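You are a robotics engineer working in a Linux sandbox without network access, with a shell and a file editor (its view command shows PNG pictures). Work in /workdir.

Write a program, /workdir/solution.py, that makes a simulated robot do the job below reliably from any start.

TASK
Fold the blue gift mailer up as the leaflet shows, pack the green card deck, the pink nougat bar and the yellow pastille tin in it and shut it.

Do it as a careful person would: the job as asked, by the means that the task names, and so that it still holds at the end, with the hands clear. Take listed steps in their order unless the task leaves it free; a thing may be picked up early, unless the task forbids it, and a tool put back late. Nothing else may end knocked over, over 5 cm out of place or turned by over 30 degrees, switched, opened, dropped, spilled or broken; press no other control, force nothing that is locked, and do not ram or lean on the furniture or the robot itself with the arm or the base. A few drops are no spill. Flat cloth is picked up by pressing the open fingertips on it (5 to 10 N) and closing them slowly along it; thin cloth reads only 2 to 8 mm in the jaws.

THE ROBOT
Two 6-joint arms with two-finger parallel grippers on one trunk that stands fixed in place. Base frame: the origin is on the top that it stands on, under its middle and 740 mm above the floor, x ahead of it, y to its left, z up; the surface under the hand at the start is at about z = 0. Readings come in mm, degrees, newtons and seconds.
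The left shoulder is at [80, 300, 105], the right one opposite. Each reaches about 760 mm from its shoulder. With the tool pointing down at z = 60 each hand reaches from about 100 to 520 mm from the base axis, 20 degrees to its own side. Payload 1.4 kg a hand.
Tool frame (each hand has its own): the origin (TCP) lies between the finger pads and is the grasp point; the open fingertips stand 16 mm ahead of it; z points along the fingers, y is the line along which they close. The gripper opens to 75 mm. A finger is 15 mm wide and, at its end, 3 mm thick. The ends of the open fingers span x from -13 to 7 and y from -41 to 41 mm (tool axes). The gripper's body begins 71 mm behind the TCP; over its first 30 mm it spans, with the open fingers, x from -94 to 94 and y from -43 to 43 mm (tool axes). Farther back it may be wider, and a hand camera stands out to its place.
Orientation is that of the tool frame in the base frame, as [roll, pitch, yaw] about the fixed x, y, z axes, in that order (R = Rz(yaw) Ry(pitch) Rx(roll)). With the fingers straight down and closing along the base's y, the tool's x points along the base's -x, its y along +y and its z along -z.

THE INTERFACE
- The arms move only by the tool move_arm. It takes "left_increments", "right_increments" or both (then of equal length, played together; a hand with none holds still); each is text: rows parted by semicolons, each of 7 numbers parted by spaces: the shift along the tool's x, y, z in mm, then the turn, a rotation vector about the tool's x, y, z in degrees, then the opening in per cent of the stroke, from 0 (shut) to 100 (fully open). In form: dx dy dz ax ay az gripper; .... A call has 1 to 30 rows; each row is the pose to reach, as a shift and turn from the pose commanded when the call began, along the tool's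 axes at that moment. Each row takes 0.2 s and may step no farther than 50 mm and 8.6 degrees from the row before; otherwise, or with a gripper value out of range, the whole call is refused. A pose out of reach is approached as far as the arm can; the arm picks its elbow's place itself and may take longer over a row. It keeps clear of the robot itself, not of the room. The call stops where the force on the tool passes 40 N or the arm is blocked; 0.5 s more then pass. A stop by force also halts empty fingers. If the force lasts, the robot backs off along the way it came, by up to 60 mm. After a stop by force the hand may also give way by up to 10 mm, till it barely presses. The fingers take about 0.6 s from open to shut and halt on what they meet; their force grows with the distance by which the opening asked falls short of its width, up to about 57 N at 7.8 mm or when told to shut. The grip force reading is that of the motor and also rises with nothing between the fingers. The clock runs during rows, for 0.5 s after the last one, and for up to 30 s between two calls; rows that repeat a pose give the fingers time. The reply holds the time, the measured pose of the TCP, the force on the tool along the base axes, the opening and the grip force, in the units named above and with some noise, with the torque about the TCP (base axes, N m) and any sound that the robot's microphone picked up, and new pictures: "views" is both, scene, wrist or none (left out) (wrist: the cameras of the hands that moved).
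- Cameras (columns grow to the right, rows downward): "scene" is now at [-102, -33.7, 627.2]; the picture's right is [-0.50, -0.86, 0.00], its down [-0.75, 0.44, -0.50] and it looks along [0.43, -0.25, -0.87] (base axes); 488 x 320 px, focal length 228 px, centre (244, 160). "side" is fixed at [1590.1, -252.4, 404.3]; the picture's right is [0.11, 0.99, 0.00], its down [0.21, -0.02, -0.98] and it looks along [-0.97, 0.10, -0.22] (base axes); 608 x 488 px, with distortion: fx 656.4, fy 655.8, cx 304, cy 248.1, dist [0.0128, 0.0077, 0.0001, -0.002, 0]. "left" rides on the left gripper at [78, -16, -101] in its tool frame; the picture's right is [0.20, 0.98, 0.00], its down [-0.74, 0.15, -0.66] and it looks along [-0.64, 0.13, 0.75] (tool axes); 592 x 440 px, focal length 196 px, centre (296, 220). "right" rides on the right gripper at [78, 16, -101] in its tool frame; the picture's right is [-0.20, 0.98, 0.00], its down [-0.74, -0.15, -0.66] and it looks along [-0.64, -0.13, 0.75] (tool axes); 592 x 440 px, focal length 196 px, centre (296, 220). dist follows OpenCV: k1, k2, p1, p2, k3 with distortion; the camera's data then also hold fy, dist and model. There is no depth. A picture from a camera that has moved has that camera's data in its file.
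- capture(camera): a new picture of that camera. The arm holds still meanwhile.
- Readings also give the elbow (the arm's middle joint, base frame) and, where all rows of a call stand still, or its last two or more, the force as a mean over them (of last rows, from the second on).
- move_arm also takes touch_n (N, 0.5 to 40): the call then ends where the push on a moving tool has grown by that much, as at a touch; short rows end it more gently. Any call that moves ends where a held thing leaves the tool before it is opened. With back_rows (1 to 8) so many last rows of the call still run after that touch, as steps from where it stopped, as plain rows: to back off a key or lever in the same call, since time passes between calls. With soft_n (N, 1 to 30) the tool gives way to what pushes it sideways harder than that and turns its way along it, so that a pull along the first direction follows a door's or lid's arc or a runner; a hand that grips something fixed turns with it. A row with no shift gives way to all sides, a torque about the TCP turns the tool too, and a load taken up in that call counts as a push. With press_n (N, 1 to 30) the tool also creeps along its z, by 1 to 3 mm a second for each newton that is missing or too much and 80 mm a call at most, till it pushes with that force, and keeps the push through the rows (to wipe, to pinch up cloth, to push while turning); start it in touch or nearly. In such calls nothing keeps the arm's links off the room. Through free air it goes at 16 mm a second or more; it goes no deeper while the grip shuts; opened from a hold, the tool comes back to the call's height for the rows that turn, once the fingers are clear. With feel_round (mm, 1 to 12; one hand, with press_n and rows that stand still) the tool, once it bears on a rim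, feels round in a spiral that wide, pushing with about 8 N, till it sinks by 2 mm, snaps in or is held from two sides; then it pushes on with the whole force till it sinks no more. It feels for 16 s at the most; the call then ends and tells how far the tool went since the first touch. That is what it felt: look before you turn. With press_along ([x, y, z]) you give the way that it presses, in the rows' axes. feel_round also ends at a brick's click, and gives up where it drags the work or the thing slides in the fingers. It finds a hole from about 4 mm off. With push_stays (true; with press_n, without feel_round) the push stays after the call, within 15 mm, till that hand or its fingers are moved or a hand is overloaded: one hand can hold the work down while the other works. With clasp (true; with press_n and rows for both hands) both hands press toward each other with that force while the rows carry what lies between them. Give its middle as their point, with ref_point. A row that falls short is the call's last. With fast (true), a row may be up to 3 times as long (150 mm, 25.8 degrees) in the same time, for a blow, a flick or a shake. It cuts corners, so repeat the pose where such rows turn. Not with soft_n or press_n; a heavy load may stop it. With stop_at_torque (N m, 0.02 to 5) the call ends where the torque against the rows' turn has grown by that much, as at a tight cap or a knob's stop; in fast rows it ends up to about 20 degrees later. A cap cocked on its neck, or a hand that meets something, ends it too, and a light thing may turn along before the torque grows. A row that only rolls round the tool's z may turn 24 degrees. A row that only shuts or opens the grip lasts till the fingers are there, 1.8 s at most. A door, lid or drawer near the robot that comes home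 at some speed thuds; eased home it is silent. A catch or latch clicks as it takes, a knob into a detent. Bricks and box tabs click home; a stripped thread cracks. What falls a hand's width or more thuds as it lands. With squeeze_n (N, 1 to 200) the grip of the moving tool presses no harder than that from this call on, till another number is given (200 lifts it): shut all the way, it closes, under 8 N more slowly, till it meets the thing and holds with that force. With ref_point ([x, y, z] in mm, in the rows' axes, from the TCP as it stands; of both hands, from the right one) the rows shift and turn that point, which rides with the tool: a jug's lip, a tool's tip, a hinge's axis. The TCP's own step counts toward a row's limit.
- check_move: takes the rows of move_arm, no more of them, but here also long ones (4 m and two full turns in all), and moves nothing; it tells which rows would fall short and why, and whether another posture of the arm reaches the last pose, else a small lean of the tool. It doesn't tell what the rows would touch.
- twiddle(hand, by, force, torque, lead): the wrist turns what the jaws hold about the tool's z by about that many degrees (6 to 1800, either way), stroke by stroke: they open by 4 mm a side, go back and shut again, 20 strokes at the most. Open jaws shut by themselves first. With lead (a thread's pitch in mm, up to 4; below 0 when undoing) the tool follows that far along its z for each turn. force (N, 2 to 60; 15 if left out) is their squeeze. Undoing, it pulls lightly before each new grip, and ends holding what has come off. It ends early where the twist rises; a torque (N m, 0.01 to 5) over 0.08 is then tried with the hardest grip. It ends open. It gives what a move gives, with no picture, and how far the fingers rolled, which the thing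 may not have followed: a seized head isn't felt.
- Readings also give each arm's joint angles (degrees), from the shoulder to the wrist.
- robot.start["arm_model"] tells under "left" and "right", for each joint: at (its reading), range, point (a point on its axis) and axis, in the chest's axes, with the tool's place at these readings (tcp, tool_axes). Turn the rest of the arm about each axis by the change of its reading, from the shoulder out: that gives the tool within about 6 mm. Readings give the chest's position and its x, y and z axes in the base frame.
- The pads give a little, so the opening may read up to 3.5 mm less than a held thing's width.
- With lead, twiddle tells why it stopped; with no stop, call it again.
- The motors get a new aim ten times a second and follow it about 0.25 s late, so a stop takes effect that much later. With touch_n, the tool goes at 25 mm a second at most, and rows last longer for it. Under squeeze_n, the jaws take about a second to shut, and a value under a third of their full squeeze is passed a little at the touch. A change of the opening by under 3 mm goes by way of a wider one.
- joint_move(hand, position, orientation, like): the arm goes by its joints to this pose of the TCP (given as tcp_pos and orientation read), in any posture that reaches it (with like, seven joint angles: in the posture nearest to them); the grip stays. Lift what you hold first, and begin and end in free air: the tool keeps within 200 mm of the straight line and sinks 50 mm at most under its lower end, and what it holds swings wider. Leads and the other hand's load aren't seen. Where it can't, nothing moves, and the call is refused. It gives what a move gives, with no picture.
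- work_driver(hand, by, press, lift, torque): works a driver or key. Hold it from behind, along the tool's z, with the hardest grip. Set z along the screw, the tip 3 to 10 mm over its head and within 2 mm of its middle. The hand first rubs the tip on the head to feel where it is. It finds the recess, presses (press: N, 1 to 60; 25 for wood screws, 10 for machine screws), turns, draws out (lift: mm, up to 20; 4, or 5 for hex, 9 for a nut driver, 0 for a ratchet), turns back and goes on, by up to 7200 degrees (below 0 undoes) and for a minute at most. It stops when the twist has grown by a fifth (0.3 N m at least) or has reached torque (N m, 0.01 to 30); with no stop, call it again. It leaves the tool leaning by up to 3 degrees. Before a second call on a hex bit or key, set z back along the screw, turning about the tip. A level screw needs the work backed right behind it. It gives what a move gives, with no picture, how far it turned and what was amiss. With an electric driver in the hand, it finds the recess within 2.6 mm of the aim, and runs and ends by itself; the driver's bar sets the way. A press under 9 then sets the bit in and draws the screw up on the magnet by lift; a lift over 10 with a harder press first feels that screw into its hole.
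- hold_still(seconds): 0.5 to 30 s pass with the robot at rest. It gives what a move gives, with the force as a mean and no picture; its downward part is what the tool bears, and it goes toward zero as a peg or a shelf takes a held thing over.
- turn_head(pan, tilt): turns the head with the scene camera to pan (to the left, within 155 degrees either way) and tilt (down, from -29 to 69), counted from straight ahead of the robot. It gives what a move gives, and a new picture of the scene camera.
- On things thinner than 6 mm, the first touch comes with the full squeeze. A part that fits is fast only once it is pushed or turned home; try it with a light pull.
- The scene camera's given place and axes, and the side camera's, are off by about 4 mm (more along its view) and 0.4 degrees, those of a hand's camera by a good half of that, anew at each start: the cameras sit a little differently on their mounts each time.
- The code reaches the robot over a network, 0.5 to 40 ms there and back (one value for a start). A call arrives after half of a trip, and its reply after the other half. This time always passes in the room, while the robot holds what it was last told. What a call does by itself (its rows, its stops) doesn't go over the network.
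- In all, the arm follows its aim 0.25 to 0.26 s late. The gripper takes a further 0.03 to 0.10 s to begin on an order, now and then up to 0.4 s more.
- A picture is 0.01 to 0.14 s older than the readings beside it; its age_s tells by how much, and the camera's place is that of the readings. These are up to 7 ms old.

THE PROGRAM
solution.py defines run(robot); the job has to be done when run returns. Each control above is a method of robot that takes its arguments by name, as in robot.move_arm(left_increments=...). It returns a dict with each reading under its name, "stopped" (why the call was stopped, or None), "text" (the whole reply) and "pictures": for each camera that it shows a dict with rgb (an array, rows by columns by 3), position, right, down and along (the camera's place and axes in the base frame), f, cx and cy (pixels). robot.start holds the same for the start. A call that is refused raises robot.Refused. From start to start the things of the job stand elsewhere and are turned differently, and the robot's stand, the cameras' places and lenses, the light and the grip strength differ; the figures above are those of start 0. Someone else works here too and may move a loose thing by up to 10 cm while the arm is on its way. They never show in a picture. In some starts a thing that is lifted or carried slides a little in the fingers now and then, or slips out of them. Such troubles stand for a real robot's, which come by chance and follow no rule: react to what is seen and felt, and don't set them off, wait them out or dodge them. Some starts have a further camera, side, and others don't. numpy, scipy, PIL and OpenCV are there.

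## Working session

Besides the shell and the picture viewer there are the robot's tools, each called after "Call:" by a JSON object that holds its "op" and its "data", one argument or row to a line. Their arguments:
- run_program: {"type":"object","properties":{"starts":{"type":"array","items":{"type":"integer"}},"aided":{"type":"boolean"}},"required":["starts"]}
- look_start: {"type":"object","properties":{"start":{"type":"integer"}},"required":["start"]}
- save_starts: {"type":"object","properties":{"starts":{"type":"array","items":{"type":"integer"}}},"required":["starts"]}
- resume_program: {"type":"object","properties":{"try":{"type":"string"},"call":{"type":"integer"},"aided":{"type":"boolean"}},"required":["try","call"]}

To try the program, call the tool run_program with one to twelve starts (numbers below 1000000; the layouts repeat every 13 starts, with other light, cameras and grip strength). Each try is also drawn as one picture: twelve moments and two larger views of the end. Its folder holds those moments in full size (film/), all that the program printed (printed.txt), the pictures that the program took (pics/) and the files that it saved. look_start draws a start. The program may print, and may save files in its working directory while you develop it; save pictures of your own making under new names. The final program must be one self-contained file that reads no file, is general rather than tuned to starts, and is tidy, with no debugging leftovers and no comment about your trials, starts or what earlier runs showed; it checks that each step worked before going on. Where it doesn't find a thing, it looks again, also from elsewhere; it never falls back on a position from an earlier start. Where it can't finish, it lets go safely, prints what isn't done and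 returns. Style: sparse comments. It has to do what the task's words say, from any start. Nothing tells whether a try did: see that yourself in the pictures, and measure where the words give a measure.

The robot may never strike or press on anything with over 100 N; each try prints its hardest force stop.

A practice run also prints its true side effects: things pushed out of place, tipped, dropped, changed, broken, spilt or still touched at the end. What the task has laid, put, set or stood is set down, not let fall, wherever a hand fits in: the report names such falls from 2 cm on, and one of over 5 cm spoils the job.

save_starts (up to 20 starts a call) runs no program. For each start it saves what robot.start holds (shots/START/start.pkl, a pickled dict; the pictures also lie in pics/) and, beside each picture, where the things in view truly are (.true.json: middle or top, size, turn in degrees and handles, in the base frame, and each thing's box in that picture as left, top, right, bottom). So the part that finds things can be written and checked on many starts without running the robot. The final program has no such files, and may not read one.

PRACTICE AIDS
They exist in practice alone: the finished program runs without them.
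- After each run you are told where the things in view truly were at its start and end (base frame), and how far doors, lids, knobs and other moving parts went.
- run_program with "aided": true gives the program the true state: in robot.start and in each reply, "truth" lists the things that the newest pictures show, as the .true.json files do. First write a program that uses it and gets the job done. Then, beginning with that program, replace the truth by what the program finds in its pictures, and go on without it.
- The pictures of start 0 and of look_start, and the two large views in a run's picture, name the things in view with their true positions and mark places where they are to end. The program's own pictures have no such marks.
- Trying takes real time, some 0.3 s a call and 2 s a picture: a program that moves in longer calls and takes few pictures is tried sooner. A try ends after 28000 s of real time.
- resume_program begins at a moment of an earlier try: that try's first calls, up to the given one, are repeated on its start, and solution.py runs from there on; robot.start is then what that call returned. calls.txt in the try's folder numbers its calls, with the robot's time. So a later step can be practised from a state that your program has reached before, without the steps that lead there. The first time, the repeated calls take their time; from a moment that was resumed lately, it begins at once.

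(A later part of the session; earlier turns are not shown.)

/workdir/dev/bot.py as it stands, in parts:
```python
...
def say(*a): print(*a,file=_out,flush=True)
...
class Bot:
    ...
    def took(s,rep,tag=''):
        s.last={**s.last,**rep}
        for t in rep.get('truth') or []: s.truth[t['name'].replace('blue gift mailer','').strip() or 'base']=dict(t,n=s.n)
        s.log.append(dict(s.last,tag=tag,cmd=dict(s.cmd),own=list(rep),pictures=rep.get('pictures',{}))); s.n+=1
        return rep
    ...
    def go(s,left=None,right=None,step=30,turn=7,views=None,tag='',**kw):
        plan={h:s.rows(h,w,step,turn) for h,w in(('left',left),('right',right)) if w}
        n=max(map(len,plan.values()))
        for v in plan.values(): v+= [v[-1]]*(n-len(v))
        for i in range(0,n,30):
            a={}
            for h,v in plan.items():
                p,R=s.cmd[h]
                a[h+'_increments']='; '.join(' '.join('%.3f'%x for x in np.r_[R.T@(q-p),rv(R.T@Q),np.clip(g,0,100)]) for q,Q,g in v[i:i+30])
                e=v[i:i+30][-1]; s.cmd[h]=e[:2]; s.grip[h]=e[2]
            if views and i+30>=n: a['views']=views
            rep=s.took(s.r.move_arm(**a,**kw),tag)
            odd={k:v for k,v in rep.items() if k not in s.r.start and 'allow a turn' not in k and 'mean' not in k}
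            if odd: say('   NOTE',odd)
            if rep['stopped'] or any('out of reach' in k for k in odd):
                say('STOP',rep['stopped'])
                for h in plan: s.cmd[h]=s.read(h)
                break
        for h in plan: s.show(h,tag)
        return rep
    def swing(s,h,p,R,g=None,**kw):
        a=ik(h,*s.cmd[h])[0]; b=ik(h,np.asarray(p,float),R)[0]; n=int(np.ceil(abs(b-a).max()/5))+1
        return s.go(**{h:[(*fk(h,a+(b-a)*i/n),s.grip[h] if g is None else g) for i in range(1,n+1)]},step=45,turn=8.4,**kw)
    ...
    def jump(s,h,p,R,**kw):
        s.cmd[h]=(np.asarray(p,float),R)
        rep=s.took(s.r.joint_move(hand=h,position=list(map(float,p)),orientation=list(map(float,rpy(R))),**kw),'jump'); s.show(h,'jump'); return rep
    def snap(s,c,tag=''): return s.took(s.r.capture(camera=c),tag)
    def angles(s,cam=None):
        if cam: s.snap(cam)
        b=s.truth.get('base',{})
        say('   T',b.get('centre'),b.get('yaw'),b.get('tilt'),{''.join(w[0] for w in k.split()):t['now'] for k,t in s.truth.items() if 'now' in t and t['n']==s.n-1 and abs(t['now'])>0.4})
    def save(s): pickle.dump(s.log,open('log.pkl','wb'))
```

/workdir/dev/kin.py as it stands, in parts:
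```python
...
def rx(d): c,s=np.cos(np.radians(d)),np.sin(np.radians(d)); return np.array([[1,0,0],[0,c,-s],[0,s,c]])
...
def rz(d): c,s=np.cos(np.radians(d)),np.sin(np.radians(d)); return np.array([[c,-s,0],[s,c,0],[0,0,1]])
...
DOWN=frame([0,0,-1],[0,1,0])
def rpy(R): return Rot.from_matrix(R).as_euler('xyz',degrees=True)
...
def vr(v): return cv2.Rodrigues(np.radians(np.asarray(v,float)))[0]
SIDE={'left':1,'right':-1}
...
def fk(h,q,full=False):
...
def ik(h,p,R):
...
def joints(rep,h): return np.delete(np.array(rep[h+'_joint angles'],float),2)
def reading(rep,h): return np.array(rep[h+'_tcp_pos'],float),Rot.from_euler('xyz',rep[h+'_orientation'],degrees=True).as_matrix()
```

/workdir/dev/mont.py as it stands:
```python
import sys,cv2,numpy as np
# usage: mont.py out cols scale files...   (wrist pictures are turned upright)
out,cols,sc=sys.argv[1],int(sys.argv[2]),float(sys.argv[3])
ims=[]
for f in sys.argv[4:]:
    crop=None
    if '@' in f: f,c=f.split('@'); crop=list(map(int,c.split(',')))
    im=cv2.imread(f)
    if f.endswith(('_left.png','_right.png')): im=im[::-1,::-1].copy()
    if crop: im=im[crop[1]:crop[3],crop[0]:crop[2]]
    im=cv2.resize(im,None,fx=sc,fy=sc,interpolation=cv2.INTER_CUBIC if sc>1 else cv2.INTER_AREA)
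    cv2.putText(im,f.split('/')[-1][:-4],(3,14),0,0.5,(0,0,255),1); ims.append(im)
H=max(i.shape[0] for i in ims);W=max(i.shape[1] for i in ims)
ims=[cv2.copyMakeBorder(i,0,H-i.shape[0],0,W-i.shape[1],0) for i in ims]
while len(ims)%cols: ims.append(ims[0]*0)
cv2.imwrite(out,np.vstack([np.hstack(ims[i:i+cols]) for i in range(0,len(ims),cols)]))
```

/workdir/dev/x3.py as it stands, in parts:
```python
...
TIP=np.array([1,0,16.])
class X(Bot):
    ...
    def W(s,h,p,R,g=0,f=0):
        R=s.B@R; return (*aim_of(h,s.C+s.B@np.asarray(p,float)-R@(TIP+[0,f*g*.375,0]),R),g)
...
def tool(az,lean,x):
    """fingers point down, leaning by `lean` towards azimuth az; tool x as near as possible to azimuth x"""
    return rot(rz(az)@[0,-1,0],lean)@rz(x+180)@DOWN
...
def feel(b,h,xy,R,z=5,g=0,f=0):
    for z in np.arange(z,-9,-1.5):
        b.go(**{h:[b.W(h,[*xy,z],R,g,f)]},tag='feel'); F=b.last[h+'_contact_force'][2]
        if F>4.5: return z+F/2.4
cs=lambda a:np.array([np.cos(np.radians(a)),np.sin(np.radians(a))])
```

```bash
cd /workdir; ls runs; d=$(ls -d runs/* | tail -1); cat $d/out.txt | cut -c1-220; for d in $(ls -d runs/* | tail -2); do head -1 $d/out.txt; tail -1 $d/out.txt; done
```

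```text
002_start3
003_start3
004_start3
005_start3
/workdir/runs/005_start3 1797987317.7733366
1 jump r tip [305.5 176.3 115.9] err [-0.5  1.8 -0.2] F [-0.8  1.6  0.2] o 75.0
2  r tip [50.7 -0.2 30. ] err [ 0.7 -0.2  0. ] F [-0.7 -0.7  1. ] o 0.0
3  r tip [50.8  0.2  4.9] err [0.8 0.2 3.9] F [ 3.9  0.2 18.2] o 0.0
4  l tip [-251.    -0.4   19.7] err [-1.  -0.4 -0.3] F [-0.8  0.6  0.5] o 0.0
5 feel l tip [-250.4    0.9    2.6] err [-0.4  0.9  0.6] F [-1.4  0.5  0. ] o 0.0
6 feel l tip [-249.9    0.5    1.1] err [0.1 0.5 0.6] F [-1.4  0.2  4.1] o 0.0
7 feel l tip [-250.3    0.3    0.9] err [-0.3  0.3  1.9] F [0.1 1.7 7.3] o 0.0
z0 2.0416666666666665
8  l tip [-250.5   -0.2    1.6] err [-0.5 -0.2 -0.5] F [ 0.2 -0.  -1.1] o 0.0
9  l tip [-245.8    0.2    1.7] err [-2.8  0.2 -0.3] F [-1.5  1.5  0.7] o 0.0
10  l tip [-245.3    0.2    1.6] err [-8.3  0.2 -0.5] F [-4.3  1.1  2. ] o 0.0
11  l tip [-244.8    0.1    6.1] err [-8.1  0.1 -1.8] F [-2.4 -0.4  0.1] o 0.0
   T [184.0, 52.0, 2.0] -112.0 0 {'liw': 0.6, 'lwt': 0.7, 'low': 1.0}
12  l tip [-242.4    0.2   24.5] err [-9.4  0.2 -0.5] F [-3.9 -0.4 -1.1] o 0.0
   T [184.0, 52.0, 2.0] -112.0 0 {'liw': 4.9, 'lwt': 5.2, 'low': 3.6}
13  l tip [-209.     0.5   41.2] err [-0.1  0.5  0.3] F [ 1.5 -0.9  0.7] o 0.0
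   T [184.0, 52.0, 2.0] -112.0 0 {}
14  l tip [-259.2    0.1   39.8] err [ 0.8  0.1 -0.2] F [ 1.7 -1.3  0. ] o 0.0
   T [184.0, 52.0, 2.0] -112.0 0 {}
15  l tip [-170.3    0.4   50.1] err [-0.3  0.4 -2. ] F [-1.3  0.9 -0.6] o 0.0
   T [184.0, 52.0, 2.0] -112.0 0 {}
16  l tip [-260.2    0.5   40. ] err [-0.2  0.5 -0. ] F [ 1.5 -1.  -0.1] o 0.0
   T [184.0, 52.0, 2.0] -112.0 0 {}
   T [184.0, 52.0, 2.0] -112.0 0 {}
1797987380.6739435
1 jump l tip [-365.6  -23.9  136.3] err [-1.4  0.4  0.3] F [-1.5  1.3  0.3] o 75.0
   T [184.0, 52.0, 2.0] -112.0 0 {}
/workdir/runs/005_start3 1797987317.7733366
1797987380.6739435
```

```bash
cd /workdir && cat > dev/e5.py <<'E'
def run(robot):
    b=X(robot); W=b.W
    def L(*ws,**k):
        b.go(left=[W('left',*w) for w in ws],**k)
        if k.get('views'): b.angles()
    try:
        b.jump('right',[230,-300,130],DOWN)
        Rr=tool(180,25,0); Rl=tool(0,5,-90)
        b.swing('right',*W('right',[50,0,30],Rr)); b.go(right=[W('right',[50,0,1],Rr)],step=10)
        b.swing('left',*W('left',[-250,0,20],Rl)); z0=1.5
        L(([-250,0,z0],Rl),step=10); L(([-238,0,z0],Rl),step=4)
        arc=lambda a,r,x,y:[x-r*cs(a)[0],y,z0+r*cs(a)[1]]
        L(*[(arc(a,144,-93,0),Rl) for a in (5,10,15,20)],step=15,views='wrist')
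        L(*[(arc(a,142,-93,0),Rl) for a in (25,30,35,40)],step=15,views='wrist')
        L(*[(arc(a,141,-93,0),Rl) for a in (45,50,55,60)],step=15,views='wrist')
        L((arc(60,170,-93,0),Rl),([-200,100,150],Rl),views='scene')
        R=tool(0,50,-90)
        L(([-150,90,30],R))
        z0=feel(b,'left',[-148,90],R,5); say('z0',z0)
        for x in (-148,-140,-132,-124): L(([x,90,z0],R))
        b.angles('left')
        L(([-124,90,z0+4],R),views='wrist'); L(([-120,90,z0+12],R),views='wrist')
        L(([-95,90,z0+35],R),step=10,views='both')
        L(([-160,100,50],R),views='scene')
        L(([-153,187,20],Rl))
        z0=feel(b,'left',[-153,187],Rl,4)-.5; say('z0',z0)
        L(([-153,187,z0],Rl)); L(([-141,187,z0],Rl),step=4)
        L(*[(arc(a,59,-82,187),Rl) for a in (10,20,30)],step=15,views='wrist')
        L(*[(arc(a,59,-82,187),Rl) for a in (40,50,60)],step=15,views='wrist')
        L(([-160,187,80],Rl),views='scene')
    finally: b.save()
E
cat dev/kin.py dev/bot.py dev/x3.py dev/e5.py > solution.py; cat > o <<'E'
#!/bin/bash
cd /workdir; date; d=$(ls -d runs/* | tail -1); echo $d; cut -c1-${1:-200} $d/out.txt
E
chmod +x o
```

```text
(no output)
```

Call:
{"op": "run_program", "data": {
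  "starts": [3],
  "aided": true
}}

```text
start 3: the program ran to its end; ended at 41 s after 38 calls; force stops 0; side effects: gift box is still touched; picture: runs/006_start3/film.png
truly, at the start (base frame, mm): blue gift mailer middle [184.0, 52.0, 2.0], turned -112.0 degrees; green card deck middle [422.0, 190.0, 8.0], turned 55.0 degrees; blue gift mailer inside top [188.0, 50.0, 3.0], turned -112.0 degrees; pink nougat bar middle [229.0, -412.0, 8.0], turned 85.0 degrees; yellow pastille tin middle [254.0, -214.0, 8.0], turned 125.0 degrees; mailer leaflet middle [428.0, -342.0, 133.0], turned -94.0 degrees; blue gift mailer left inner wall middle [262.0, 246.0, 2.0], turned to 0.0 degrees (shut 90.0, open 0.0); blue gift mailer left wall top middle [248.0, 209.0, 2.0], turned to 0.0 degrees (shut 90.0, open 0.0); blue gift mailer right lid wing middle [309.0, -116.0, 2.0], turned to 0.0 degrees (shut 90.0, open 0.0); blue gift mailer left back ear middle [309.0, 124.0, 2.0], turned to 0.0 degrees (shut 90.0, open 0.0); blue gift mailer left outer wall middle [233.0, 172.0, 2.0], turned to -0.0 degrees (shut 90.0, open 0.0); blue gift mailer left lid wing middle [391.0, 86.0, 2.0], turned to 0.0 degrees (shut 90.0, open 0.0); blue gift mailer right back ear middle [224.0, -87.0, 2.0], turned to 0.0 degrees (shut 90.0, open 0.0); blue gift mailer right inner wall middle [106.0, -142.0, 2.0], turned to 0.0 degrees (shut 90.0, open 0.0); blue gift mailer right wall top middle [121.0, -106.0, 2.0], turned to 0.0 degrees (shut 90.0, open 0.0); blue gift mailer left front ear middle [144.0, 191.0, 2.0], turned to -0.0 degrees (shut 90.0, open 0.0)
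truly, at the end (base frame, mm): blue gift mailer middle [184.0, 42.0, 2.0], turned -119.0 degrees; green card deck middle [422.0, 190.0, 8.0], turned 55.0 degrees; blue gift mailer inside top [188.0, 40.0, 3.0], turned -119.0 degrees; pink nougat bar middle [229.0, -412.0, 8.0], turned 85.0 degrees; yellow pastille tin middle [254.0, -214.0, 8.0], turned 125.0 degrees; blue gift mailer right outer wall middle [122.0, -73.0, 2.0], turned to 0.0 degrees (shut 90.0, open 0.0); blue gift mailer right front ear middle [51.0, -16.0, 2.0], turned to 0.0 degrees (shut 90.0, open 0.0); blue gift mailer front wall middle [105.0, 85.0, 2.0], turned to 0.1 degrees (shut 90.0, open 0.0); blue gift mailer right back ear middle [208.0, -101.0, 2.0], turned to 0.1 degrees (shut 90.0, open 0.0); blue gift mailer back wall middle [264.0, -2.0, 2.0], turned to 0.0 degrees (shut 90.0, open 0.0); blue gift mailer right wall top middle [103.0, -108.0, 2.0], turned to 0.0 degrees (shut 90.0, open 0.0); blue gift mailer left lid wing middle [393.0, 52.0, 2.0], turned to 0.0 degrees (shut 90.0, open 0.0); blue gift mailer left back ear middle [317.0, 99.0, 2.0], turned to 0.0 degrees (shut 90.0, open 0.0); blue gift mailer right inner wall middle [84.0, -142.0, 2.0], turned to -0.0 degrees (shut 90.0, open 0.0); blue gift mailer left outer wall middle [246.0, 156.0, 2.0], turned to 0.1 degrees (shut 90.0, open 0.0); blue gift mailer left inner wall middle [284.0, 225.0, 2.0], turned to 0.3 degrees (shut 90.0, open 0.0)
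truly, parts that move: blue gift mailer left inner wall turns from 90 (shut) to 0 (open) degrees: 0 at the start, 0 to 0.3 on the way, 0.3 at the end; blue gift mailer left wall top turns from 90 (shut) to 0 (open) degrees: 0 at the start, 0 to 0.3 on the way, 0.2 at the end; blue gift mailer right lid wing turns from 90 (shut) to 0 (open) degrees: 0 at the start, 0 to 0 on the way, 0 at the end; blue gift mailer left back ear turns from 90 (shut) to 0 (open) degrees: 0 at the start, 0 to 13.8 on the way, 0 at the end; blue gift mailer left outer wall turns from 90 (shut) to 0 (open) degrees: -0 at the start, -0 to 0.2 on the way, 0.1 at the end; blue gift mailer left lid wing turns from 90 (shut) to 0 (open) degrees: 0 at the start, 0 to 0 on the way, 0 at the end; blue gift mailer right back ear turns from 90 (shut) to 0 (open) degrees: 0 at the start, 0 to 0.1 on the way, 0.1 at the end; blue gift mailer right inner wall turns from 90 (shut) to 0 (open) degrees: 0 at the start, 0 to 0 on the way, -0 at the end
```

```bash
/workdir/o
```

```text
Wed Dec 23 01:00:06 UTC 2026
runs/006_start3
1 jump r tip [305.5 176.3 115.9] err [-0.5  1.8 -0.2] F [-0.8  1.6  0.2] o 75.0
2  r tip [50.7 -0.2 30. ] err [ 0.7 -0.2  0. ] F [-0.7 -0.7  1. ] o 0.0
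3  r tip [50.7  0.3  4.9] err [0.7 0.3 3.9] F [ 3.6  0.1 16.8] o 0.0
4  l tip [-251.4   -0.5   19.7] err [-1.4 -0.5 -0.3] F [-0.9  2.2  0. ] o 0.0
5  l tip [-250.7    0.2    1.7] err [-0.7  0.2  0.2] F [-0.2 -0.4  1.1] o 0.0
6  l tip [-245.3   -0.     1.6] err [-7.3 -0.   0.1] F [-3.9  0.6  2.2] o 0.0
7  l tip [-230.9   -0.    50. ] err [-2.6 -0.  -0.8] F [-0.4  0.3  0. ] o 0.0
   T [184.0, 52.0, 2.0] -112.0 0 {}
8  l tip [-202.9    0.4   91.7] err [-1.1  0.4 -1.1] F [-0.5  0.7 -0.3] o 0.0
   T [184.0, 52.0, 2.0] -112.0 0 {}
9  l tip [-163.9   -0.1  122.5] err [-0.4 -0.1 -1.2] F [-0.7  0.1 -0.7] o 0.0
   T [184.0, 52.0, 2.0] -112.0 0 {}
10  l tip [-199.    98.7  148.1] err [ 1.  -1.3 -1.9] F [ 0.1 -4.  -1.7] o 0.0
   T [184.0, 52.0, 2.0] -112.0 0 {}
11  l tip [-148.6   89.9   29.7] err [ 1.4 -0.1 -0.3] F [-0.2 -0.9 -0.3] o 0.0
12 feel l tip [-147.5   90.1    4.7] err [ 0.5  0.1 -0.3] F [0.7 0.5 0.8] o 0.0
13 feel l tip [-147.8   89.8    3.2] err [ 0.2 -0.2 -0.3] F [-0.5 -0.4  0.3] o 0.0
14 feel l tip [-147.3   89.8    1.9] err [ 0.7 -0.2 -0.1] F [-0.5  0.4  1.1] o 0.0
15 feel l tip [-148.2   89.6    0.5] err [-0.2 -0.4 -0. ] F [-0.5 -0.9  2.8] o 0.0
16 feel l tip [-147.3   89.6    0. ] err [ 0.7 -0.4  1. ] F [ 0.8 -1.6  2.9] o 0.0
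17 feel l tip [-147.4   89.6    0.1] err [ 0.6 -0.4  2.6] F [-0.5 -0.6  3.2] o 0.0
18 feel l tip [-147.1   89.5   -0.1] err [ 0.9 -0.5  3.9] F [-2.  -0.2  3.7] o 0.0
19 feel l tip [-146.8   89.1   -0.3] err [ 1.2 -0.9  5.2] F [-3.3  1.5  6.5] o 0.0
z0 -2.7916666666666665
20  l tip [-146.    89.4    0.3] err [ 2.  -0.6  3.1] F [-3.6  0.2  2.8] o 0.0
21  l tip [-142.2   89.2    0. ] err [-2.2 -0.8  2.8] F [-10.9   1.6   6.9] o 0.0
22  l tip [-139.1   89.4   -0.5] err [-7.1 -0.6  2.3] F [-19.1   1.9  13.4] o 0.0
23  l tip [-134.3   89.2   -1.5] err [-10.3  -0.8   1.3] F [-22.3   2.2  17.3] o 0.0
   T [182.0, 49.0, 2.0] -113.0 0 {}
25  l tip [-134.6   90.8   -0.2] err [-10.6   0.8  -1.4] F [-18.3   0.9  13. ] o 0.0
   T [182.0, 49.0, 2.0] -113.0 0 {}
26  l tip [-133.8   91.5    0.9] err [-13.8   1.5  -8.3] F [-16.3   2.    7.7] o 0.0
   T [182.0, 48.0, 2.0] -113.0 0 {}
27  l tip [-116.8  106.8   13.7] err [-21.8  16.8 -18.5] F [-16.2   3.    3.1] o 0.0
   T [184.0, 41.0, 2.0] -119.0 0 {'lbe': 13.8}
28  l tip [-160.4   98.9   48. ] err [-0.4 -1.1 -2. ] F [ 1.4 -2.6 -0.4] o 0.0
   T [184.0, 41.0, 2.0] -119.0 0 {}
29  l tip [-152.2  186.4   19.2] err [ 0.8 -0.6 -0.8] F [ 0.5 -2.9 -1. ] o 0.0
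30 feel l tip [-151.9  187.     4.4] err [ 1.1 -0.   0.4] F [-0.9 -0.7  0.8] o 0.0
31 feel l tip [-151.4  187.2    2.4] err [ 1.6  0.2 -0.1] F [-0.5 -3.9 -0.1] o 0.0
32 feel l tip [-152.3  187.8    2. ] err [0.7 0.8 1. ] F [-0.3  3.6  4.2] o 0.0
33 feel l tip [-152.1  187.8    1.7] err [0.9 0.8 2.2] F [0.6 4.3 5.8] o 0.0
z0 1.4166666666666665
34  l tip [-152.5  187.8    2.2] err [0.5 0.8 0.8] F [0.1 1.2 0.1] o 0.0
35  l tip [-145.   187.4    1.7] err [-4.   0.4  0.2] F [-1.7 -2.   1.3] o 0.0
36  l tip [-135.5  187.9   30.2] err [-2.4  0.9 -0.8] F [-0.6  0.6 -0.2] o 0.0
   T [184.0, 42.0, 2.0] -119.0 0 {}
37  l tip [-112.9  187.5   50.8] err [-1.4  0.5 -1.7] F [-0.7 -3.7 -2.6] o 0.0
   T [184.0, 42.0, 2.0] -119.0 0 {}
38  l tip [-160.1  188.3   78.9] err [-0.1  1.3 -1.1] F [-1.2 -4.3 -1.2] o 0.0
   T [184.0, 42.0, 2.0] -119.0 0 {}
```

```bash
cd /workdir/dev && cat > t6.py <<'E'
from kin import *
np.set_printoptions(precision=2)
import glob
E=[];T=[]
for f in sorted(glob.glob('/workdir/runs/00[3456]*/log.pkl')):
    L=pickle.load(open(f,'rb')); seen=set()
    for i,l in enumerate(L):
        for h in SIDE:
            if i and np.any(l['cmd'][h][0]!=L[i-1]['cmd'][h][0]):
                if l['tag']=='jump': seen.add(h)
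                if h not in seen: continue
                q=ik(h,*reading(l,h))[0]; qc=ik(h,*l['cmd'][h])[0]; p,R,P,A=fk(h,q,True)
                F=np.array(l[h+'_contact_force']);M=np.array(l[h+'_wrist_torque'])
                T.append([A[j]@(np.cross(p-P[j],F)/1000+M) for j in range(6)]); E.append(q-qc)
E=np.array(E);T=np.array(T)
for j in range(6):
    c=(E[:,j]@T[:,j])/(T[:,j]@T[:,j]); k=np.argsort(-abs(T[:,j]))[:6]
    print(j+1,'k Nm/rad %.0f'%(57.3/c),'res deg %.2f'%np.std(E[:,j]-c*T[:,j]),'med|T| %.2f'%np.median(abs(T[:,j])),T[k,j],E[k,j])
E
python3 t6.py; cd ..; python3 dev/mont.py tmp/a.png 3 2 $(ls runs/005_start3/pics/*_left.png | sed -n '3p' | sed 's/$/@170,170,420,340/') $(ls runs/006_start3/pics/*_left.png | sed -n '5p;8p' | sed 's/$/@170,170,420,340/')
```

```text
1 k Nm/rad 251 res deg 0.13 med|T| 0.15 [-2.4  -1.98 -1.65 -1.31 -1.05  0.48] [-0.52 -0.42 -0.45 -0.41 -0.39 -0.05]
2 k Nm/rad 401 res deg 0.17 med|T| 0.28 [-7.38 -5.75 -5.04 -4.81 -4.44 -4.39] [-1.2  -0.96 -0.59 -0.5  -0.56 -0.67]
3 k Nm/rad 445 res deg 0.20 med|T| 0.55 [-5.77 -5.15 -5.14 -5.06 -4.82 -4.32] [-0.77 -0.53 -0.74 -0.67 -0.49 -0.7 ]
4 k Nm/rad 216 res deg 0.48 med|T| 0.28 [1.14 0.96 0.93 0.88 0.86 0.82] [ 0.04  0.3   0.02 -0.01 -0.36  0.08]
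5 k Nm/rad 18 res deg 0.37 med|T| 0.08 [ 1.31  1.04  0.76  0.48  0.4  -0.29] [ 4.62  3.76  2.69  2.51  1.74 -0.21]
6 k Nm/rad 20 res deg 0.26 med|T| 0.04 [-0.29 -0.2  -0.18  0.16 -0.14 -0.14] [-1.52 -1.21 -0.95  0.21 -0.05 -0.03]
```

View /workdir/tmp/a.png

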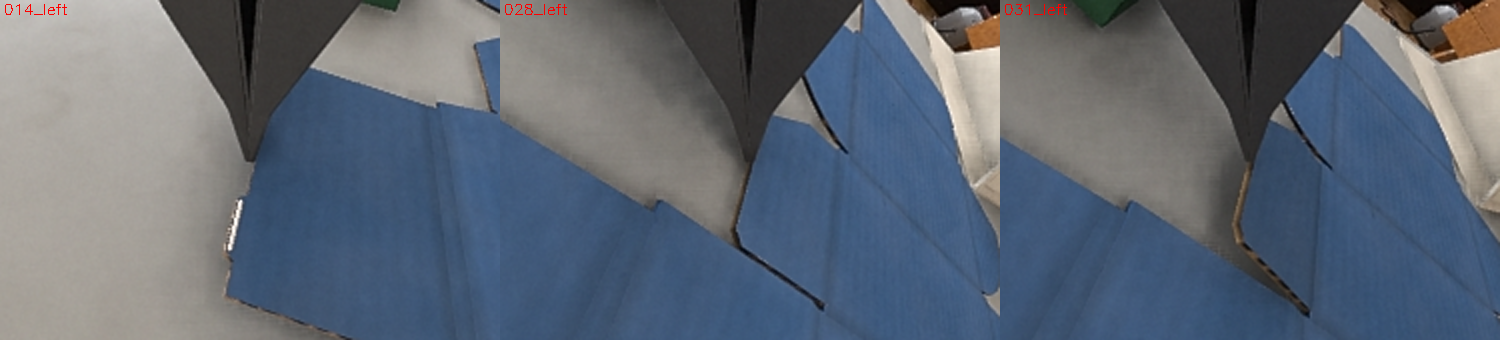

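```bash
cd /workdir && cat >> dev/x3.py <<'E'
KQ=np.array([300,400,440,60,18,15.])
def push(b,h,w,F,f=0):
    q=ik(h,w[0],w[1])[0]; p,R,P,A=fk(h,q,True); p=p+R@(TIP+[0,f*w[2]*.375,0]); F=b.B@np.asarray(F,float)
    return (*fk(h,q+np.degrees((A*np.cross(p-P,F)).sum(1)/1000/KQ)),w[2])
E
cat > dev/e6.py <<'E'
def run(robot):
    b=X(robot); W=b.W
    def L(*ws,**k):
        b.go(left=[push(b,'left',W('left',w[0],w[1],g,f),w[2] if len(w)>2 else [0,0,0],f) for w in ws],**k)
        if k.get('views'): b.angles()
    try:
        b.jump('right',[230,-300,130],DOWN)
        Rr=tool(180,25,0); Rl=tool(0,8,-90); g=100; f=-np.sign(Rl[0,1])
        b.swing('right',*W('right',[60,85,30],Rr)); b.go(right=[W('right',[60,85,0],Rr)],step=10)
        b.swing('left',*W('left',[-146,85,20],Rl,g,f))
        z0=feel(b,'left',[-146,85],Rl,4,g,f)-.7; say('z0',z0)
        arc=lambda a,r,x,y,N,R:([x-r*cs(a)[0],y,z0+r*cs(a)[1]],R,[N*cs(a)[0],0,-N*cs(a)[1]])
        L(([-146,85,z0],Rl)); L(arc(0,50,-90,85,8,Rl),step=3)
        for A in (0,20,40,60):
            L(*[arc(a,50,-90,85,8,Rl) for a in (A+5,A+10,A+15,A+20)],step=2.5,views='wrist')
        L(([-140,85,70],Rl),views='wrist')
        b.took(robot.hold_still(seconds=4)); b.angles('left')
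        g=f=0; Rl=tool(0,5,-90)
        b.go(right=[W('right',[60,85,20],Rr),W('right',[60,0,20],Rr),W('right',[60,0,0],Rr)],step=15)
        L(([-250,0,60],Rl),([-250,0,15],Rl))
        z0=feel(b,'left',[-250,0],Rl,2)-.7; say('z0',z0)
        L(([-250,0,z0],Rl)); L(arc(0,75,-170,0,7,Rl),step=3)
        for A in (0,20,40,60):
            L(*[arc(a,75,-170,0,7 if a<10 else 4,Rl) for a in (A+5,A+10,A+15,A+20)],step=2.5,views='wrist')
        L(([-250,0,90],Rl),views='wrist')
    finally: b.save()
E
cat dev/kin.py dev/bot.py dev/x3.py dev/e6.py > solution.py
```

```text
(no output)
```

Call:
{"op": "run_program", "data": {
  "starts": [3],
  "aided": true
}}

```text
start 3: the program ran to its end; ended at 50 s after 30 calls; force stops 0; side effects: gift box is still touched; picture: runs/007_start3/film.png
truly, at the start (base frame, mm): blue gift mailer middle [184.0, 52.0, 2.0], turned -112.0 degrees; green card deck middle [422.0, 190.0, 8.0], turned 55.0 degrees; blue gift mailer inside top [188.0, 50.0, 3.0], turned -112.0 degrees; pink nougat bar middle [229.0, -412.0, 8.0], turned 85.0 degrees; yellow pastille tin middle [254.0, -214.0, 8.0], turned 125.0 degrees; mailer leaflet middle [428.0, -342.0, 133.0], turned -94.0 degrees; blue gift mailer left inner wall middle [262.0, 246.0, 2.0], turned to 0.0 degrees (shut 90.0, open 0.0); blue gift mailer left wall top middle [248.0, 209.0, 2.0], turned to 0.0 degrees (shut 90.0, open 0.0); blue gift mailer right lid wing middle [309.0, -116.0, 2.0], turned to 0.0 degrees (shut 90.0, open 0.0); blue gift mailer left back ear middle [309.0, 124.0, 2.0], turned to 0.0 degrees (shut 90.0, open 0.0); blue gift mailer left outer wall middle [233.0, 172.0, 2.0], turned to -0.0 degrees (shut 90.0, open 0.0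); blue gift mailer left lid wing middle [391.0, 86.0, 2.0], turned to 0.0 degrees (shut 90.0, open 0.0); blue gift mailer right back ear middle [224.0, -87.0, 2.0], turned to 0.0 degrees (shut 90.0, open 0.0); blue gift mailer right inner wall middle [106.0, -142.0, 2.0], turned to 0.0 degrees (shut 90.0, open 0.0); blue gift mailer right wall top middle [121.0, -106.0, 2.0], turned to 0.0 degrees (shut 90.0, open 0.0); blue gift mailer left front ear middle [144.0, 191.0, 2.0], turned to -0.0 degrees (shut 90.0, open 0.0)
truly, at the end (base frame, mm): blue gift mailer middle [185.0, 53.0, 2.0], turned -112.0 degrees; green card deck middle [422.0, 190.0, 8.0], turned 55.0 degrees; blue gift mailer inside top [188.0, 51.0, 3.0], turned -112.0 degrees; pink nougat bar middle [229.0, -412.0, 8.0], turned 85.0 degrees; yellow pastille tin middle [254.0, -214.0, 8.0], turned 125.0 degrees; blue gift mailer right outer wall middle [136.0, -68.0, 2.0], turned to 0.0 degrees (shut 90.0, open 0.0); blue gift mailer right front ear middle [59.0, -20.0, 2.0], turned to 0.1 degrees (shut 90.0, open 0.0); blue gift mailer right wall top middle [121.0, -105.0, 2.0], turned to -0.0 degrees (shut 90.0, open 0.0); blue gift mailer right back ear middle [225.0, -87.0, 2.0], turned to 0.1 degrees (shut 90.0, open 0.0); blue gift mailer left inner wall middle [263.0, 246.0, 2.0], turned to -0.2 degrees (shut 90.0, open 0.0); blue gift mailer front wall middle [101.0, 86.0, 2.0], turned to 0.2 degrees (shut 90.0, open 0.0); blue gift mailer back wall middle [269.0, 18.0, 2.0], turned to 0.0 degrees (shut 90.0, open 0.0); blue gift mailer left wall top middle [249.0, 210.0, 2.0], turned to -0.3 degrees (shut 90.0, open 0.0); blue gift mailer right inner wall middle [106.0, -141.0, 2.0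], turned to -0.0 degrees (shut 90.0, open 0.0); blue gift mailer left outer wall middle [234.0, 173.0, 2.0], turned to 0.2 degrees (shut 90.0, open 0.0); blue gift mailer right lid wing middle [310.0, -116.0, 2.0], turned to 0.1 degrees (shut 90.0, open 0.0)
truly, parts that move: blue gift mailer left inner wall turns from 90 (shut) to 0 (open) degrees: 0 at the start, -0.2 to 5.4 on the way, -0.2 at the end; blue gift mailer left wall top turns from 90 (shut) to 0 (open) degrees: 0 at the start, -0.3 to 5.7 on the way, -0.3 at the end; blue gift mailer right lid wing turns from 90 (shut) to 0 (open) degrees: 0 at the start, 0 to 0.1 on the way, 0.1 at the end; blue gift mailer left back ear turns from 90 (shut) to 0 (open) degrees: 0 at the start, 0 to 0.2 on the way, 0.2 at the end; blue gift mailer left outer wall turns from 90 (shut) to 0 (open) degrees: -0 at the start, -0 to 3.6 on the way, 0.2 at the end; blue gift mailer left lid wing turns from 90 (shut) to 0 (open) degrees: 0 at the start, 0 to 0 on the way, 0 at the end; blue gift mailer right back ear turns from 90 (shut) to 0 (open) degrees: 0 at the start, 0 to 0.1 on the way, 0.1 at the end; blue gift mailer right inner wall turns from 90 (shut) to 0 (open) degrees: 0 at the start, 0 to 0 on the way, -0 at the end
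```

```bash
/workdir/o
```

```text
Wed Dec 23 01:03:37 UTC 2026
runs/007_start3
1 jump r tip [305.2 175.7 116.2] err [-0.8  1.3  0.1] F [-0.7  1.7  0.2] o 75.0
2  r tip [61.2 83.6 31. ] err [ 1.2 -1.4  1. ] F [ 1.  -1.6  0.3] o 0.0
3  r tip [61.1 84.2  5.4] err [ 1.1 -0.8  5.4] F [ 4.9 -1.  20.5] o 0.0
4  l tip [-110.5   85.1   23.3] err [-1.6  0.1 -1.9] F [-0.1  2.2 -0.1] o 75.0
5 feel l tip [-109.4   86.9    9.1] err [-0.5  1.9 -0.1] F [-0.3 -1.3  0.9] o 75.0
6 feel l tip [-109.2   85.8    7.6] err [-0.3  0.8 -0.1] F [-0.6 -2.1  0.1] o 75.0
7 feel l tip [-109.7   85.7    7. ] err [-0.8  0.7  0.8] F [-0.9 -0.   0.7] o 75.0
8 feel l tip [-109.9   85.9    6.4] err [-1.   0.9  1.7] F [-0.9 -0.2  4.2] o 75.0
9 feel l tip [-109.6   85.7    6.2] err [-0.7  0.7  3. ] F [1.  2.1 7.7] o 74.8
z0 0.5083333333333335
10  l tip [-109.3   85.8    6.5] err [-0.5  0.8  0.8] F [-0.4  0.7  4.9] o 74.8
11  l tip [-100.4   84.6    6.7] err [-14.8   1.   -2.3] F [-6.2  3.   2.3] o 75.0
12  l tip [-87.7  83.4  24.5] err [-3.9 -0.1 -0.5] F [-0.5 -0.1 -1.2] o 75.0
   T [184.0, 52.0, 2.0] -112.0 0 {}
13  l tip [-77.7  84.7  38.9] err [0.6 1.2 0.3] F [-0.1 -3.  -0.4] o 75.0
   T [184.0, 52.0, 2.0] -112.0 0 {}
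14  l tip [-70.3  84.4  48. ] err [-0.4  0.4 -0.2] F [-0.7 -0.8 -0.6] o 75.0
   T [184.0, 52.0, 2.0] -112.0 0 {}
15  l tip [-59.9  84.2  52.1] err [-0.3 -0.4 -0.7] F [-0.2 -0.4 -0.7] o 75.0
   T [184.0, 52.0, 2.0] -112.0 0 {}
16  l tip [-102.6   85.    74.8] err [ 0.3  0.  -0.4] F [ 0.1  0.9 -1.3] o 75.0
   T [184.0, 52.0, 2.0] -112.0 0 {}
   T [185.0, 52.0, 2.0] -112.0 0 {}
19  r tip [62.2 -0.9  4.7] err [ 2.2 -0.9  4.7] F [ 5.  -0.1 19.9] o 0.0
20  l tip [-249.3    0.2   16.2] err [0.7 0.2 1.2] F [-0.2 -0.2  0.8] o 0.0
21 feel l tip [-248.7   -0.6    2.6] err [ 1.3 -0.6  0.6] F [-0.5 -0.6  1. ] o 0.0
22 feel l tip [-248.5   -0.7    1.3] err [ 1.5 -0.7  0.8] F [-0.1 -0.   1.9] o 0.0
23 feel l tip [-248.9   -0.8    1. ] err [ 1.1 -0.8  2. ] F [-0.3  2.3  7.3] o 0.0
z0 1.3416666666666666
24  l tip [-248.7   -0.6    1.5] err [ 1.3 -0.6  0.2] F [ 1.  -1.6  1.3] o 0.0
25  l tip [-245.1   -0.5    1.5] err [-14.3  -1.5  -0.4] F [-4.3 -3.3  1.4] o 0.0
26  l tip [-243.    -0.1   25.7] err [-10.   -0.6  -1.3] F [-4.  -0.2 -0.7] o 0.0
   T [185.0, 52.0, 2.0] -112.0 0 {'liw': 5.4, 'lwt': 5.7, 'low': 3.6}
27  l tip [-221.9    0.2   49. ] err [-0.3 -0.1 -0.2] F [-0.4  0.3 -0.6] o 0.0
   T [185.0, 52.0, 2.0] -112.0 0 {}
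28  l tip [-203.9    0.4   65.6] err [ 0.1  0.3 -0.1] F [-0.1 -0.7 -1.1] o 0.0
   T [185.0, 52.0, 2.0] -112.0 0 {}
29  l tip [-182.     0.8   73.7] err [ 0.4  0.8 -0.7] F [-0.  -0.8 -0.4] o 0.0
   T [185.0, 52.0, 2.0] -112.0 0 {}
30  l tip [-248.4    0.3   89.9] err [ 1.6  0.3 -0.1] F [ 0.2 -0.7 -1.4] o 0.0
   T [185.0, 53.0, 2.0] -112.0 0 {}
```

```bash
cd /workdir && cat > dev/e7.py <<'E'
def run(robot):
    b=X(robot); W=b.W
    def w(p,R,g=0,pt=(1,0,16)):
        return W('left',np.array(p,float)+R@(TIP-pt),R,g/.75)
    def L(*ws,**k):
        b.go(left=[w(*x) for x in ws],**k)
        if k.get('views'): b.angles()
    try:
        b.jump('right',[230,-300,130],DOWN)
        Rr=tool(160,30,-20)
        b.swing('right',*W('right',[80,0,30],Rr)); b.go(right=[W('right',[80,0,0],Rr)],step=10)
        g=44; O=lambda yaw,roll,lean: rz(yaw)@rx(roll)@tool(0,lean,0)
        A=(6,23,16); B=(6,-23,16)
        R=O(4,2,2)
        b.swing('left',*w([-250,0,20],R,g,A))
        for z in np.arange(4,-6,-1.5):
            L(([-250,0,z],R,g,A)); F=b.last['left_contact_force'][2]
            if F>4.5: break
        z0=z+F/2.4-.7
        L(([-250,0,z0],R,g,A)); L(([-239,0,z0],R,g,A),step=3)
        L(([-239,0,z0+7],O(4,-6,5),g,A),([-238,0,z0+14],O(4,-15,10),g,A),step=2.5,views='wrist')
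        L(([-237,44,z0+2.5],O(-3,-15,10),g,B),([-235,44,z0+3],O(-9,-15,15),g,B),turn=3,views='wrist')
        L(([-228,40,z0+8],O(-15,-10,28),g,B),([-224,30,z0+8],O(-15,0,28),g,B),([-220,20,z0+10],O(0,0,28),g,B),views='wrist')
        R=tool(0,50,-90)
        L(([-215,0,20],R),([-148,0,15],R),step=12,views='scene')
        arc=lambda a,l:([-93-55*cs(a)[0],0,55*cs(a)[1]],tool(0,l,-90))
        L(arc(30,55),arc(45,60),step=8,views='scene'); L(arc(10,65),step=12,views='scene')
        L(arc(30,60),arc(60,55),arc(90,40),step=8,views='scene'); L(arc(60,55),arc(10,65),step=12,views='scene')
        b.took(robot.hold_still(seconds=4)); b.angles('scene')
        L(arc(30,60),arc(60,55),arc(90,40),arc(120,20),step=8,views='scene'); L(arc(90,40),arc(60,55),arc(20,65),step=12,views='scene')
        L(arc(60,55),arc(90,40),arc(120,20),arc(145,10),step=8,views='scene'); b.snap('side'); L(arc(120,20),arc(90,40),arc(60,55),arc(30,65),step=12,views='scene')
        b.took(robot.hold_still(seconds=8)); b.angles('scene')
    finally: b.save()
E
cat > dev/dry.py <<'E'
import sys,pickle,numpy as np,os
os.chdir('/workdir/tmp'); sys.path.insert(0,'/workdir/dev')
from kin import *
class R:
    Refused=ValueError
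    def __init__(s): s.start=pickle.load(open('/workdir/shots/3/start.pkl','rb')); s.l=dict(s.start,pictures={})
    def put(s,h,p,Q):
        s.l[h+'_tcp_pos']=p; s.l[h+'_orientation']=rpy(Q); s.l[h+'_contact_force']=[0,0,5]; return dict(s.l)
    def joint_move(s,hand,position,orientation): return s.put(hand,position,Rot.from_euler('xyz',orientation,degrees=True).as_matrix())
    def move_arm(s,**k):
        for h in SIDE:
            if h+'_increments' in k:
                r=np.array(k[h+'_increments'].split(';')[-1].split(),float); p,Q=reading(s.l,h); s.put(h,p+Q@r[:3],Q@vr(r[3:6]))
        return dict(s.l)
    def capture(s,**k): return dict(s.l)
    hold_still=check_move=turn_head=capture
import runpy; runpy.run_path('/workdir/solution.py')['run'](R()); print('dry ok')
E
cat dev/kin.py dev/bot.py dev/x3.py dev/e7.py > solution.py; python3 dev/dry.py 2>&1 | tail -3
```

```text
dry ok
```

Call:
{"op": "run_program", "data": {
  "starts": [3],
  "aided": true
}}

```text
start 3: the program ran to its end; ended at 58 s after 27 calls; force stops 1, the hardest at 40 N; side effects: gift box is still touched; picture: runs/008_start3/film.png
truly, at the start (base frame, mm): blue gift mailer middle [184.0, 52.0, 2.0], turned -112.0 degrees; green card deck middle [422.0, 190.0, 8.0], turned 55.0 degrees; blue gift mailer inside top [188.0, 50.0, 3.0], turned -112.0 degrees; pink nougat bar middle [229.0, -412.0, 8.0], turned 85.0 degrees; yellow pastille tin middle [254.0, -214.0, 8.0], turned 125.0 degrees; mailer leaflet middle [428.0, -342.0, 133.0], turned -94.0 degrees; blue gift mailer left inner wall middle [262.0, 246.0, 2.0], turned to 0.0 degrees (shut 90.0, open 0.0); blue gift mailer left wall top middle [248.0, 209.0, 2.0], turned to 0.0 degrees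 (shut 90.0, open 0.0); blue gift mailer right lid wing middle [309.0, -116.0, 2.0], turned to 0.0 degrees (shut 90.0, open 0.0); blue gift mailer left back ear middle [309.0, 124.0, 2.0], turned to 0.0 degrees (shut 90.0, open 0.0); blue gift mailer left outer wall middle [233.0, 172.0, 2.0], turned to -0.0 degrees (shut 90.0, open 0.0); blue gift mailer left lid wing middle [391.0, 86.0, 2.0], turned to 0.0 degrees (shut 90.0, open 0.0); blue gift mailer right back ear middle [224.0, -87.0, 2.0], turned to 0.0 degrees (shut 90.0, open 0.0); blue gift mailer right inner wall middle [106.0, -142.0, 2.0], turned to 0.0 degrees (shut 90.0, open 0.0); blue gift mailer right wall top middle [121.0, -106.0, 2.0], turned to 0.0 degrees (shut 90.0, open 0.0); blue gift mailer left front ear middle [144.0, 191.0, 2.0], turned to -0.0 degrees (shut 90.0, open 0.0)
truly, at the end (base frame, mm): blue gift mailer middle [184.0, 53.0, 2.0], turned -111.0 degrees; green card deck middle [422.0, 190.0, 8.0], turned 55.0 degrees; blue gift mailer inside top [188.0, 52.0, 3.0], turned -111.0 degrees; pink nougat bar middle [229.0, -412.0, 8.0], turned 85.0 degrees; yellow pastille tin middle [254.0, -214.0, 8.0], turned 125.0 degrees; blue gift mailer left outer wall middle [232.0, 174.0, 2.0], turned to 0.1 degrees (shut 90.0, open 0.0); blue gift mailer left wall top middle [246.0, 212.0, 2.0], turned to -0.1 degrees (shut 90.0, open 0.0); blue gift mailer right outer wall middle [137.0, -68.0, 2.0], turned to 0.0 degrees (shut 90.0, open 0.0); blue gift mailer left inner wall middle [260.0, 248.0, 2.0], turned to -0.0 degrees (shut 90.0, open 0.0); blue gift mailer right wall top middle [122.0, -105.0, 2.0], turned to -0.0 degrees (shut 90.0, open 0.0); blue gift mailer right front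 ear middle [60.0, -20.0, 2.0], turned to 0.0 degrees (shut 90.0, open 0.0); blue gift mailer left back ear middle [309.0, 127.0, 2.0], turned to 0.0 degrees (shut 90.0, open 0.0); blue gift mailer right back ear middle [226.0, -85.0, 2.0], turned to 0.0 degrees (shut 90.0, open 0.0); blue gift mailer left front ear middle [143.0, 192.0, 2.0], turned to -0.0 degrees (shut 90.0, open 0.0); blue gift mailer right inner wall middle [108.0, -141.0, 2.0], turned to -0.0 degrees (shut 90.0, open 0.0); blue gift mailer front wall middle [100.0, 86.0, 2.0], turned to 0.0 degrees (shut 90.0, open 0.0)
truly, parts that move: blue gift mailer left inner wall turns from 90 (shut) to 0 (open) degrees: 0 at the start, 0 to 0.1 on the way, -0 at the end; blue gift mailer left wall top turns from 90 (shut) to 0 (open) degrees: 0 at the start, -0.1 to 0.3 on the way, -0.1 at the end; blue gift mailer right lid wing turns from 90 (shut) to 0 (open) degrees: 0 at the start, 0 to 0 on the way, 0 at the end; blue gift mailer left back ear turns from 90 (shut) to 0 (open) degrees: 0 at the start, 0 to 0 on the way, 0 at the end; blue gift mailer left outer wall turns from 90 (shut) to 0 (open) degrees: -0 at the start, -0 to 0.4 on the way, 0.1 at the end; blue gift mailer left lid wing turns from 90 (shut) to 0 (open) degrees: 0 at the start, 0 to 0 on the way, 0 at the end; blue gift mailer right back ear turns from 90 (shut) to 0 (open) degrees: 0 at the start, 0 to 0 on the way, 0 at the end; blue gift mailer right inner wall turns from 90 (shut) to 0 (open) degrees: 0 at the start, 0 to 0 on the way, -0 at the end
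```

```bash
/workdir/o
```

```text
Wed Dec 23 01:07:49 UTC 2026
runs/008_start3
1 jump r tip [305.4 176.5 116.1] err [-0.5  2.   0. ] F [-0.7  1.7  0.1] o 75.0
2  r tip [80.9 -0.6 29.3] err [ 0.9 -0.6 -0.7] F [ 0.4 -0.7  0.5] o 0.0
3  r tip [81.   0.1  4. ] err [1.  0.1 4. ] F [ 8.3 -2.3 22.1] o 0.0
4  l tip [-258.    21.9   21.2] err [-1.4 -0.7  0.6] F [-0.2  0.2  0.7] o 44.0
5  l tip [-256.9   22.9    5.6] err [-0.3  0.3  0.9] F [-0.4 -0.5  1.2] o 44.0
6  l tip [-257.1   22.3    4.1] err [-0.5 -0.2  1. ] F [-0.1 -0.4  0.7] o 44.0
7  l tip [-258.    23.2    2.2] err [-1.4  0.6  0.6] F [-0.1  0.2  1.4] o 44.0
8  l tip [-258.1   23.     1.4] err [-1.5  0.4  1.3] F [-0.6  0.5  6. ] o 44.0
9  l tip [-257.6   23.2    1.7] err [-1.   0.6 -0.2] F [0.1 0.6 2.1] o 44.0
10  l tip [-252.8   22.5    1.7] err [-7.2 -0.1 -0.2] F [-3.4  1.8  5.8] o 44.0
11  l tip [-251.6   24.     8.1] err [-7.1  2.4 -0.4] F [-3.6 -1.1  6.6] o 44.0
   T [185.0, 52.0, 2.0] -112.0 0 {}
12  l tip [-252.5   24.3    9.1] err [-9.2  1.8  0.1] F [-4.7 -0.3  6.4] o 43.8
   T [185.0, 52.0, 2.0] -112.0 0 {}
   NOTE {'stops so far': '1, the hardest at 40 N', 'stopped in row 4 (left hand)': 'the force on the tool passed its limit at 40 N (the readings are from after the stop); the commanded pose is now the
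STOP stopped in row 4 (left hand): the force on the tool passed its limit at 40 N (the readings are from after the stop); the commanded pose is now the measured one
13  l tip [-249.3   23.     7.5] err [0. 0. 0.] F [-2.3 -0.8  2.7] o 44.0
   T [184.0, 53.0, 2.0] -112.0 0 {}
   NOTE {'stops so far': '1, the hardest at 40 N'}
14  l tip [-146.7   -2.2   15.6] err [ 1.3 -2.2  0.6] F [-2.3  2.2 -1. ] o 0.0
   T [184.0, 53.0, 2.0] -111.0 0 {}
   NOTE {'stops so far': '1, the hardest at 40 N'}
15  l tip [-131.3   -1.8   39. ] err [ 0.6 -1.8  0.1] F [ 1.  -0.4 -1. ] o 0.0
   T [184.0, 53.0, 2.0] -111.0 0 {}
   NOTE {'stops so far': '1, the hardest at 40 N'}
16  l tip [-146.1   -2.3    9.4] err [ 1.1 -2.3 -0.1] F [ 1.5 -1.1  1.3] o 0.0
   T [184.0, 53.0, 2.0] -111.0 0 {}
   NOTE {'stops so far': '1, the hardest at 40 N'}
17  l tip [-91.7  -1.6  54.4] err [ 1.3 -1.6 -0.6] F [ 0.8  0.7 -1.4] o 0.0
   T [184.0, 53.0, 2.0] -111.0 0 {}
   NOTE {'stops so far': '1, the hardest at 40 N'}
18  l tip [-145.5   -1.5    9. ] err [ 1.7 -1.5 -0.5] F [ 0.8 -0.1  0. ] o 0.0
   T [184.0, 53.0, 2.0] -111.0 0 {}
   T [184.0, 53.0, 2.0] -111.0 0 {}
   NOTE {'stops so far': '1, the hardest at 40 N'}
21  l tip [-63.6  -1.3  47.6] err [ 1.9 -1.3 -0. ] F [-0.6 -1.  -0.3] o 0.0
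   T [184.0, 53.0, 2.0] -111.0 0 {}
   NOTE {'stops so far': '1, the hardest at 40 N'}
22  l tip [-142.9   -2.2   17.8] err [ 1.8 -2.2 -1. ] F [-0.1 -0.   0.2] o 0.0
   T [184.0, 53.0, 2.0] -111.0 0 {}
   NOTE {'stops so far': '1, the hardest at 40 N'}
23  l tip [-47.2  -2.3  32.1] err [ 0.8 -2.3  0.6] F [-0.2 -0.7 -0.6] o 0.0
   T [184.0, 53.0, 2.0] -111.0 0 {}
   NOTE {'stops so far': '1, the hardest at 40 N'}
25  l tip [-139.    -0.5   28.1] err [ 1.6 -0.5  0.6] F [0.7 0.7 0.7] o 0.0
   T [184.0, 53.0, 2.0] -111.0 0 {}
   T [184.0, 53.0, 2.0] -111.0 0 {}
```

```bash
cd /workdir; sed -i "s/and 'mean' not in k}/and 'mean' not in k and 'stop' not in k}/" dev/bot.py; python3 dev/mont.py tmp/a.png 3 3 $(ls runs/008_start3/pics/*_left.png | sed -n '2,4p' | sed 's/$/@220,190,390,300/')
```

```text
(no output)
```

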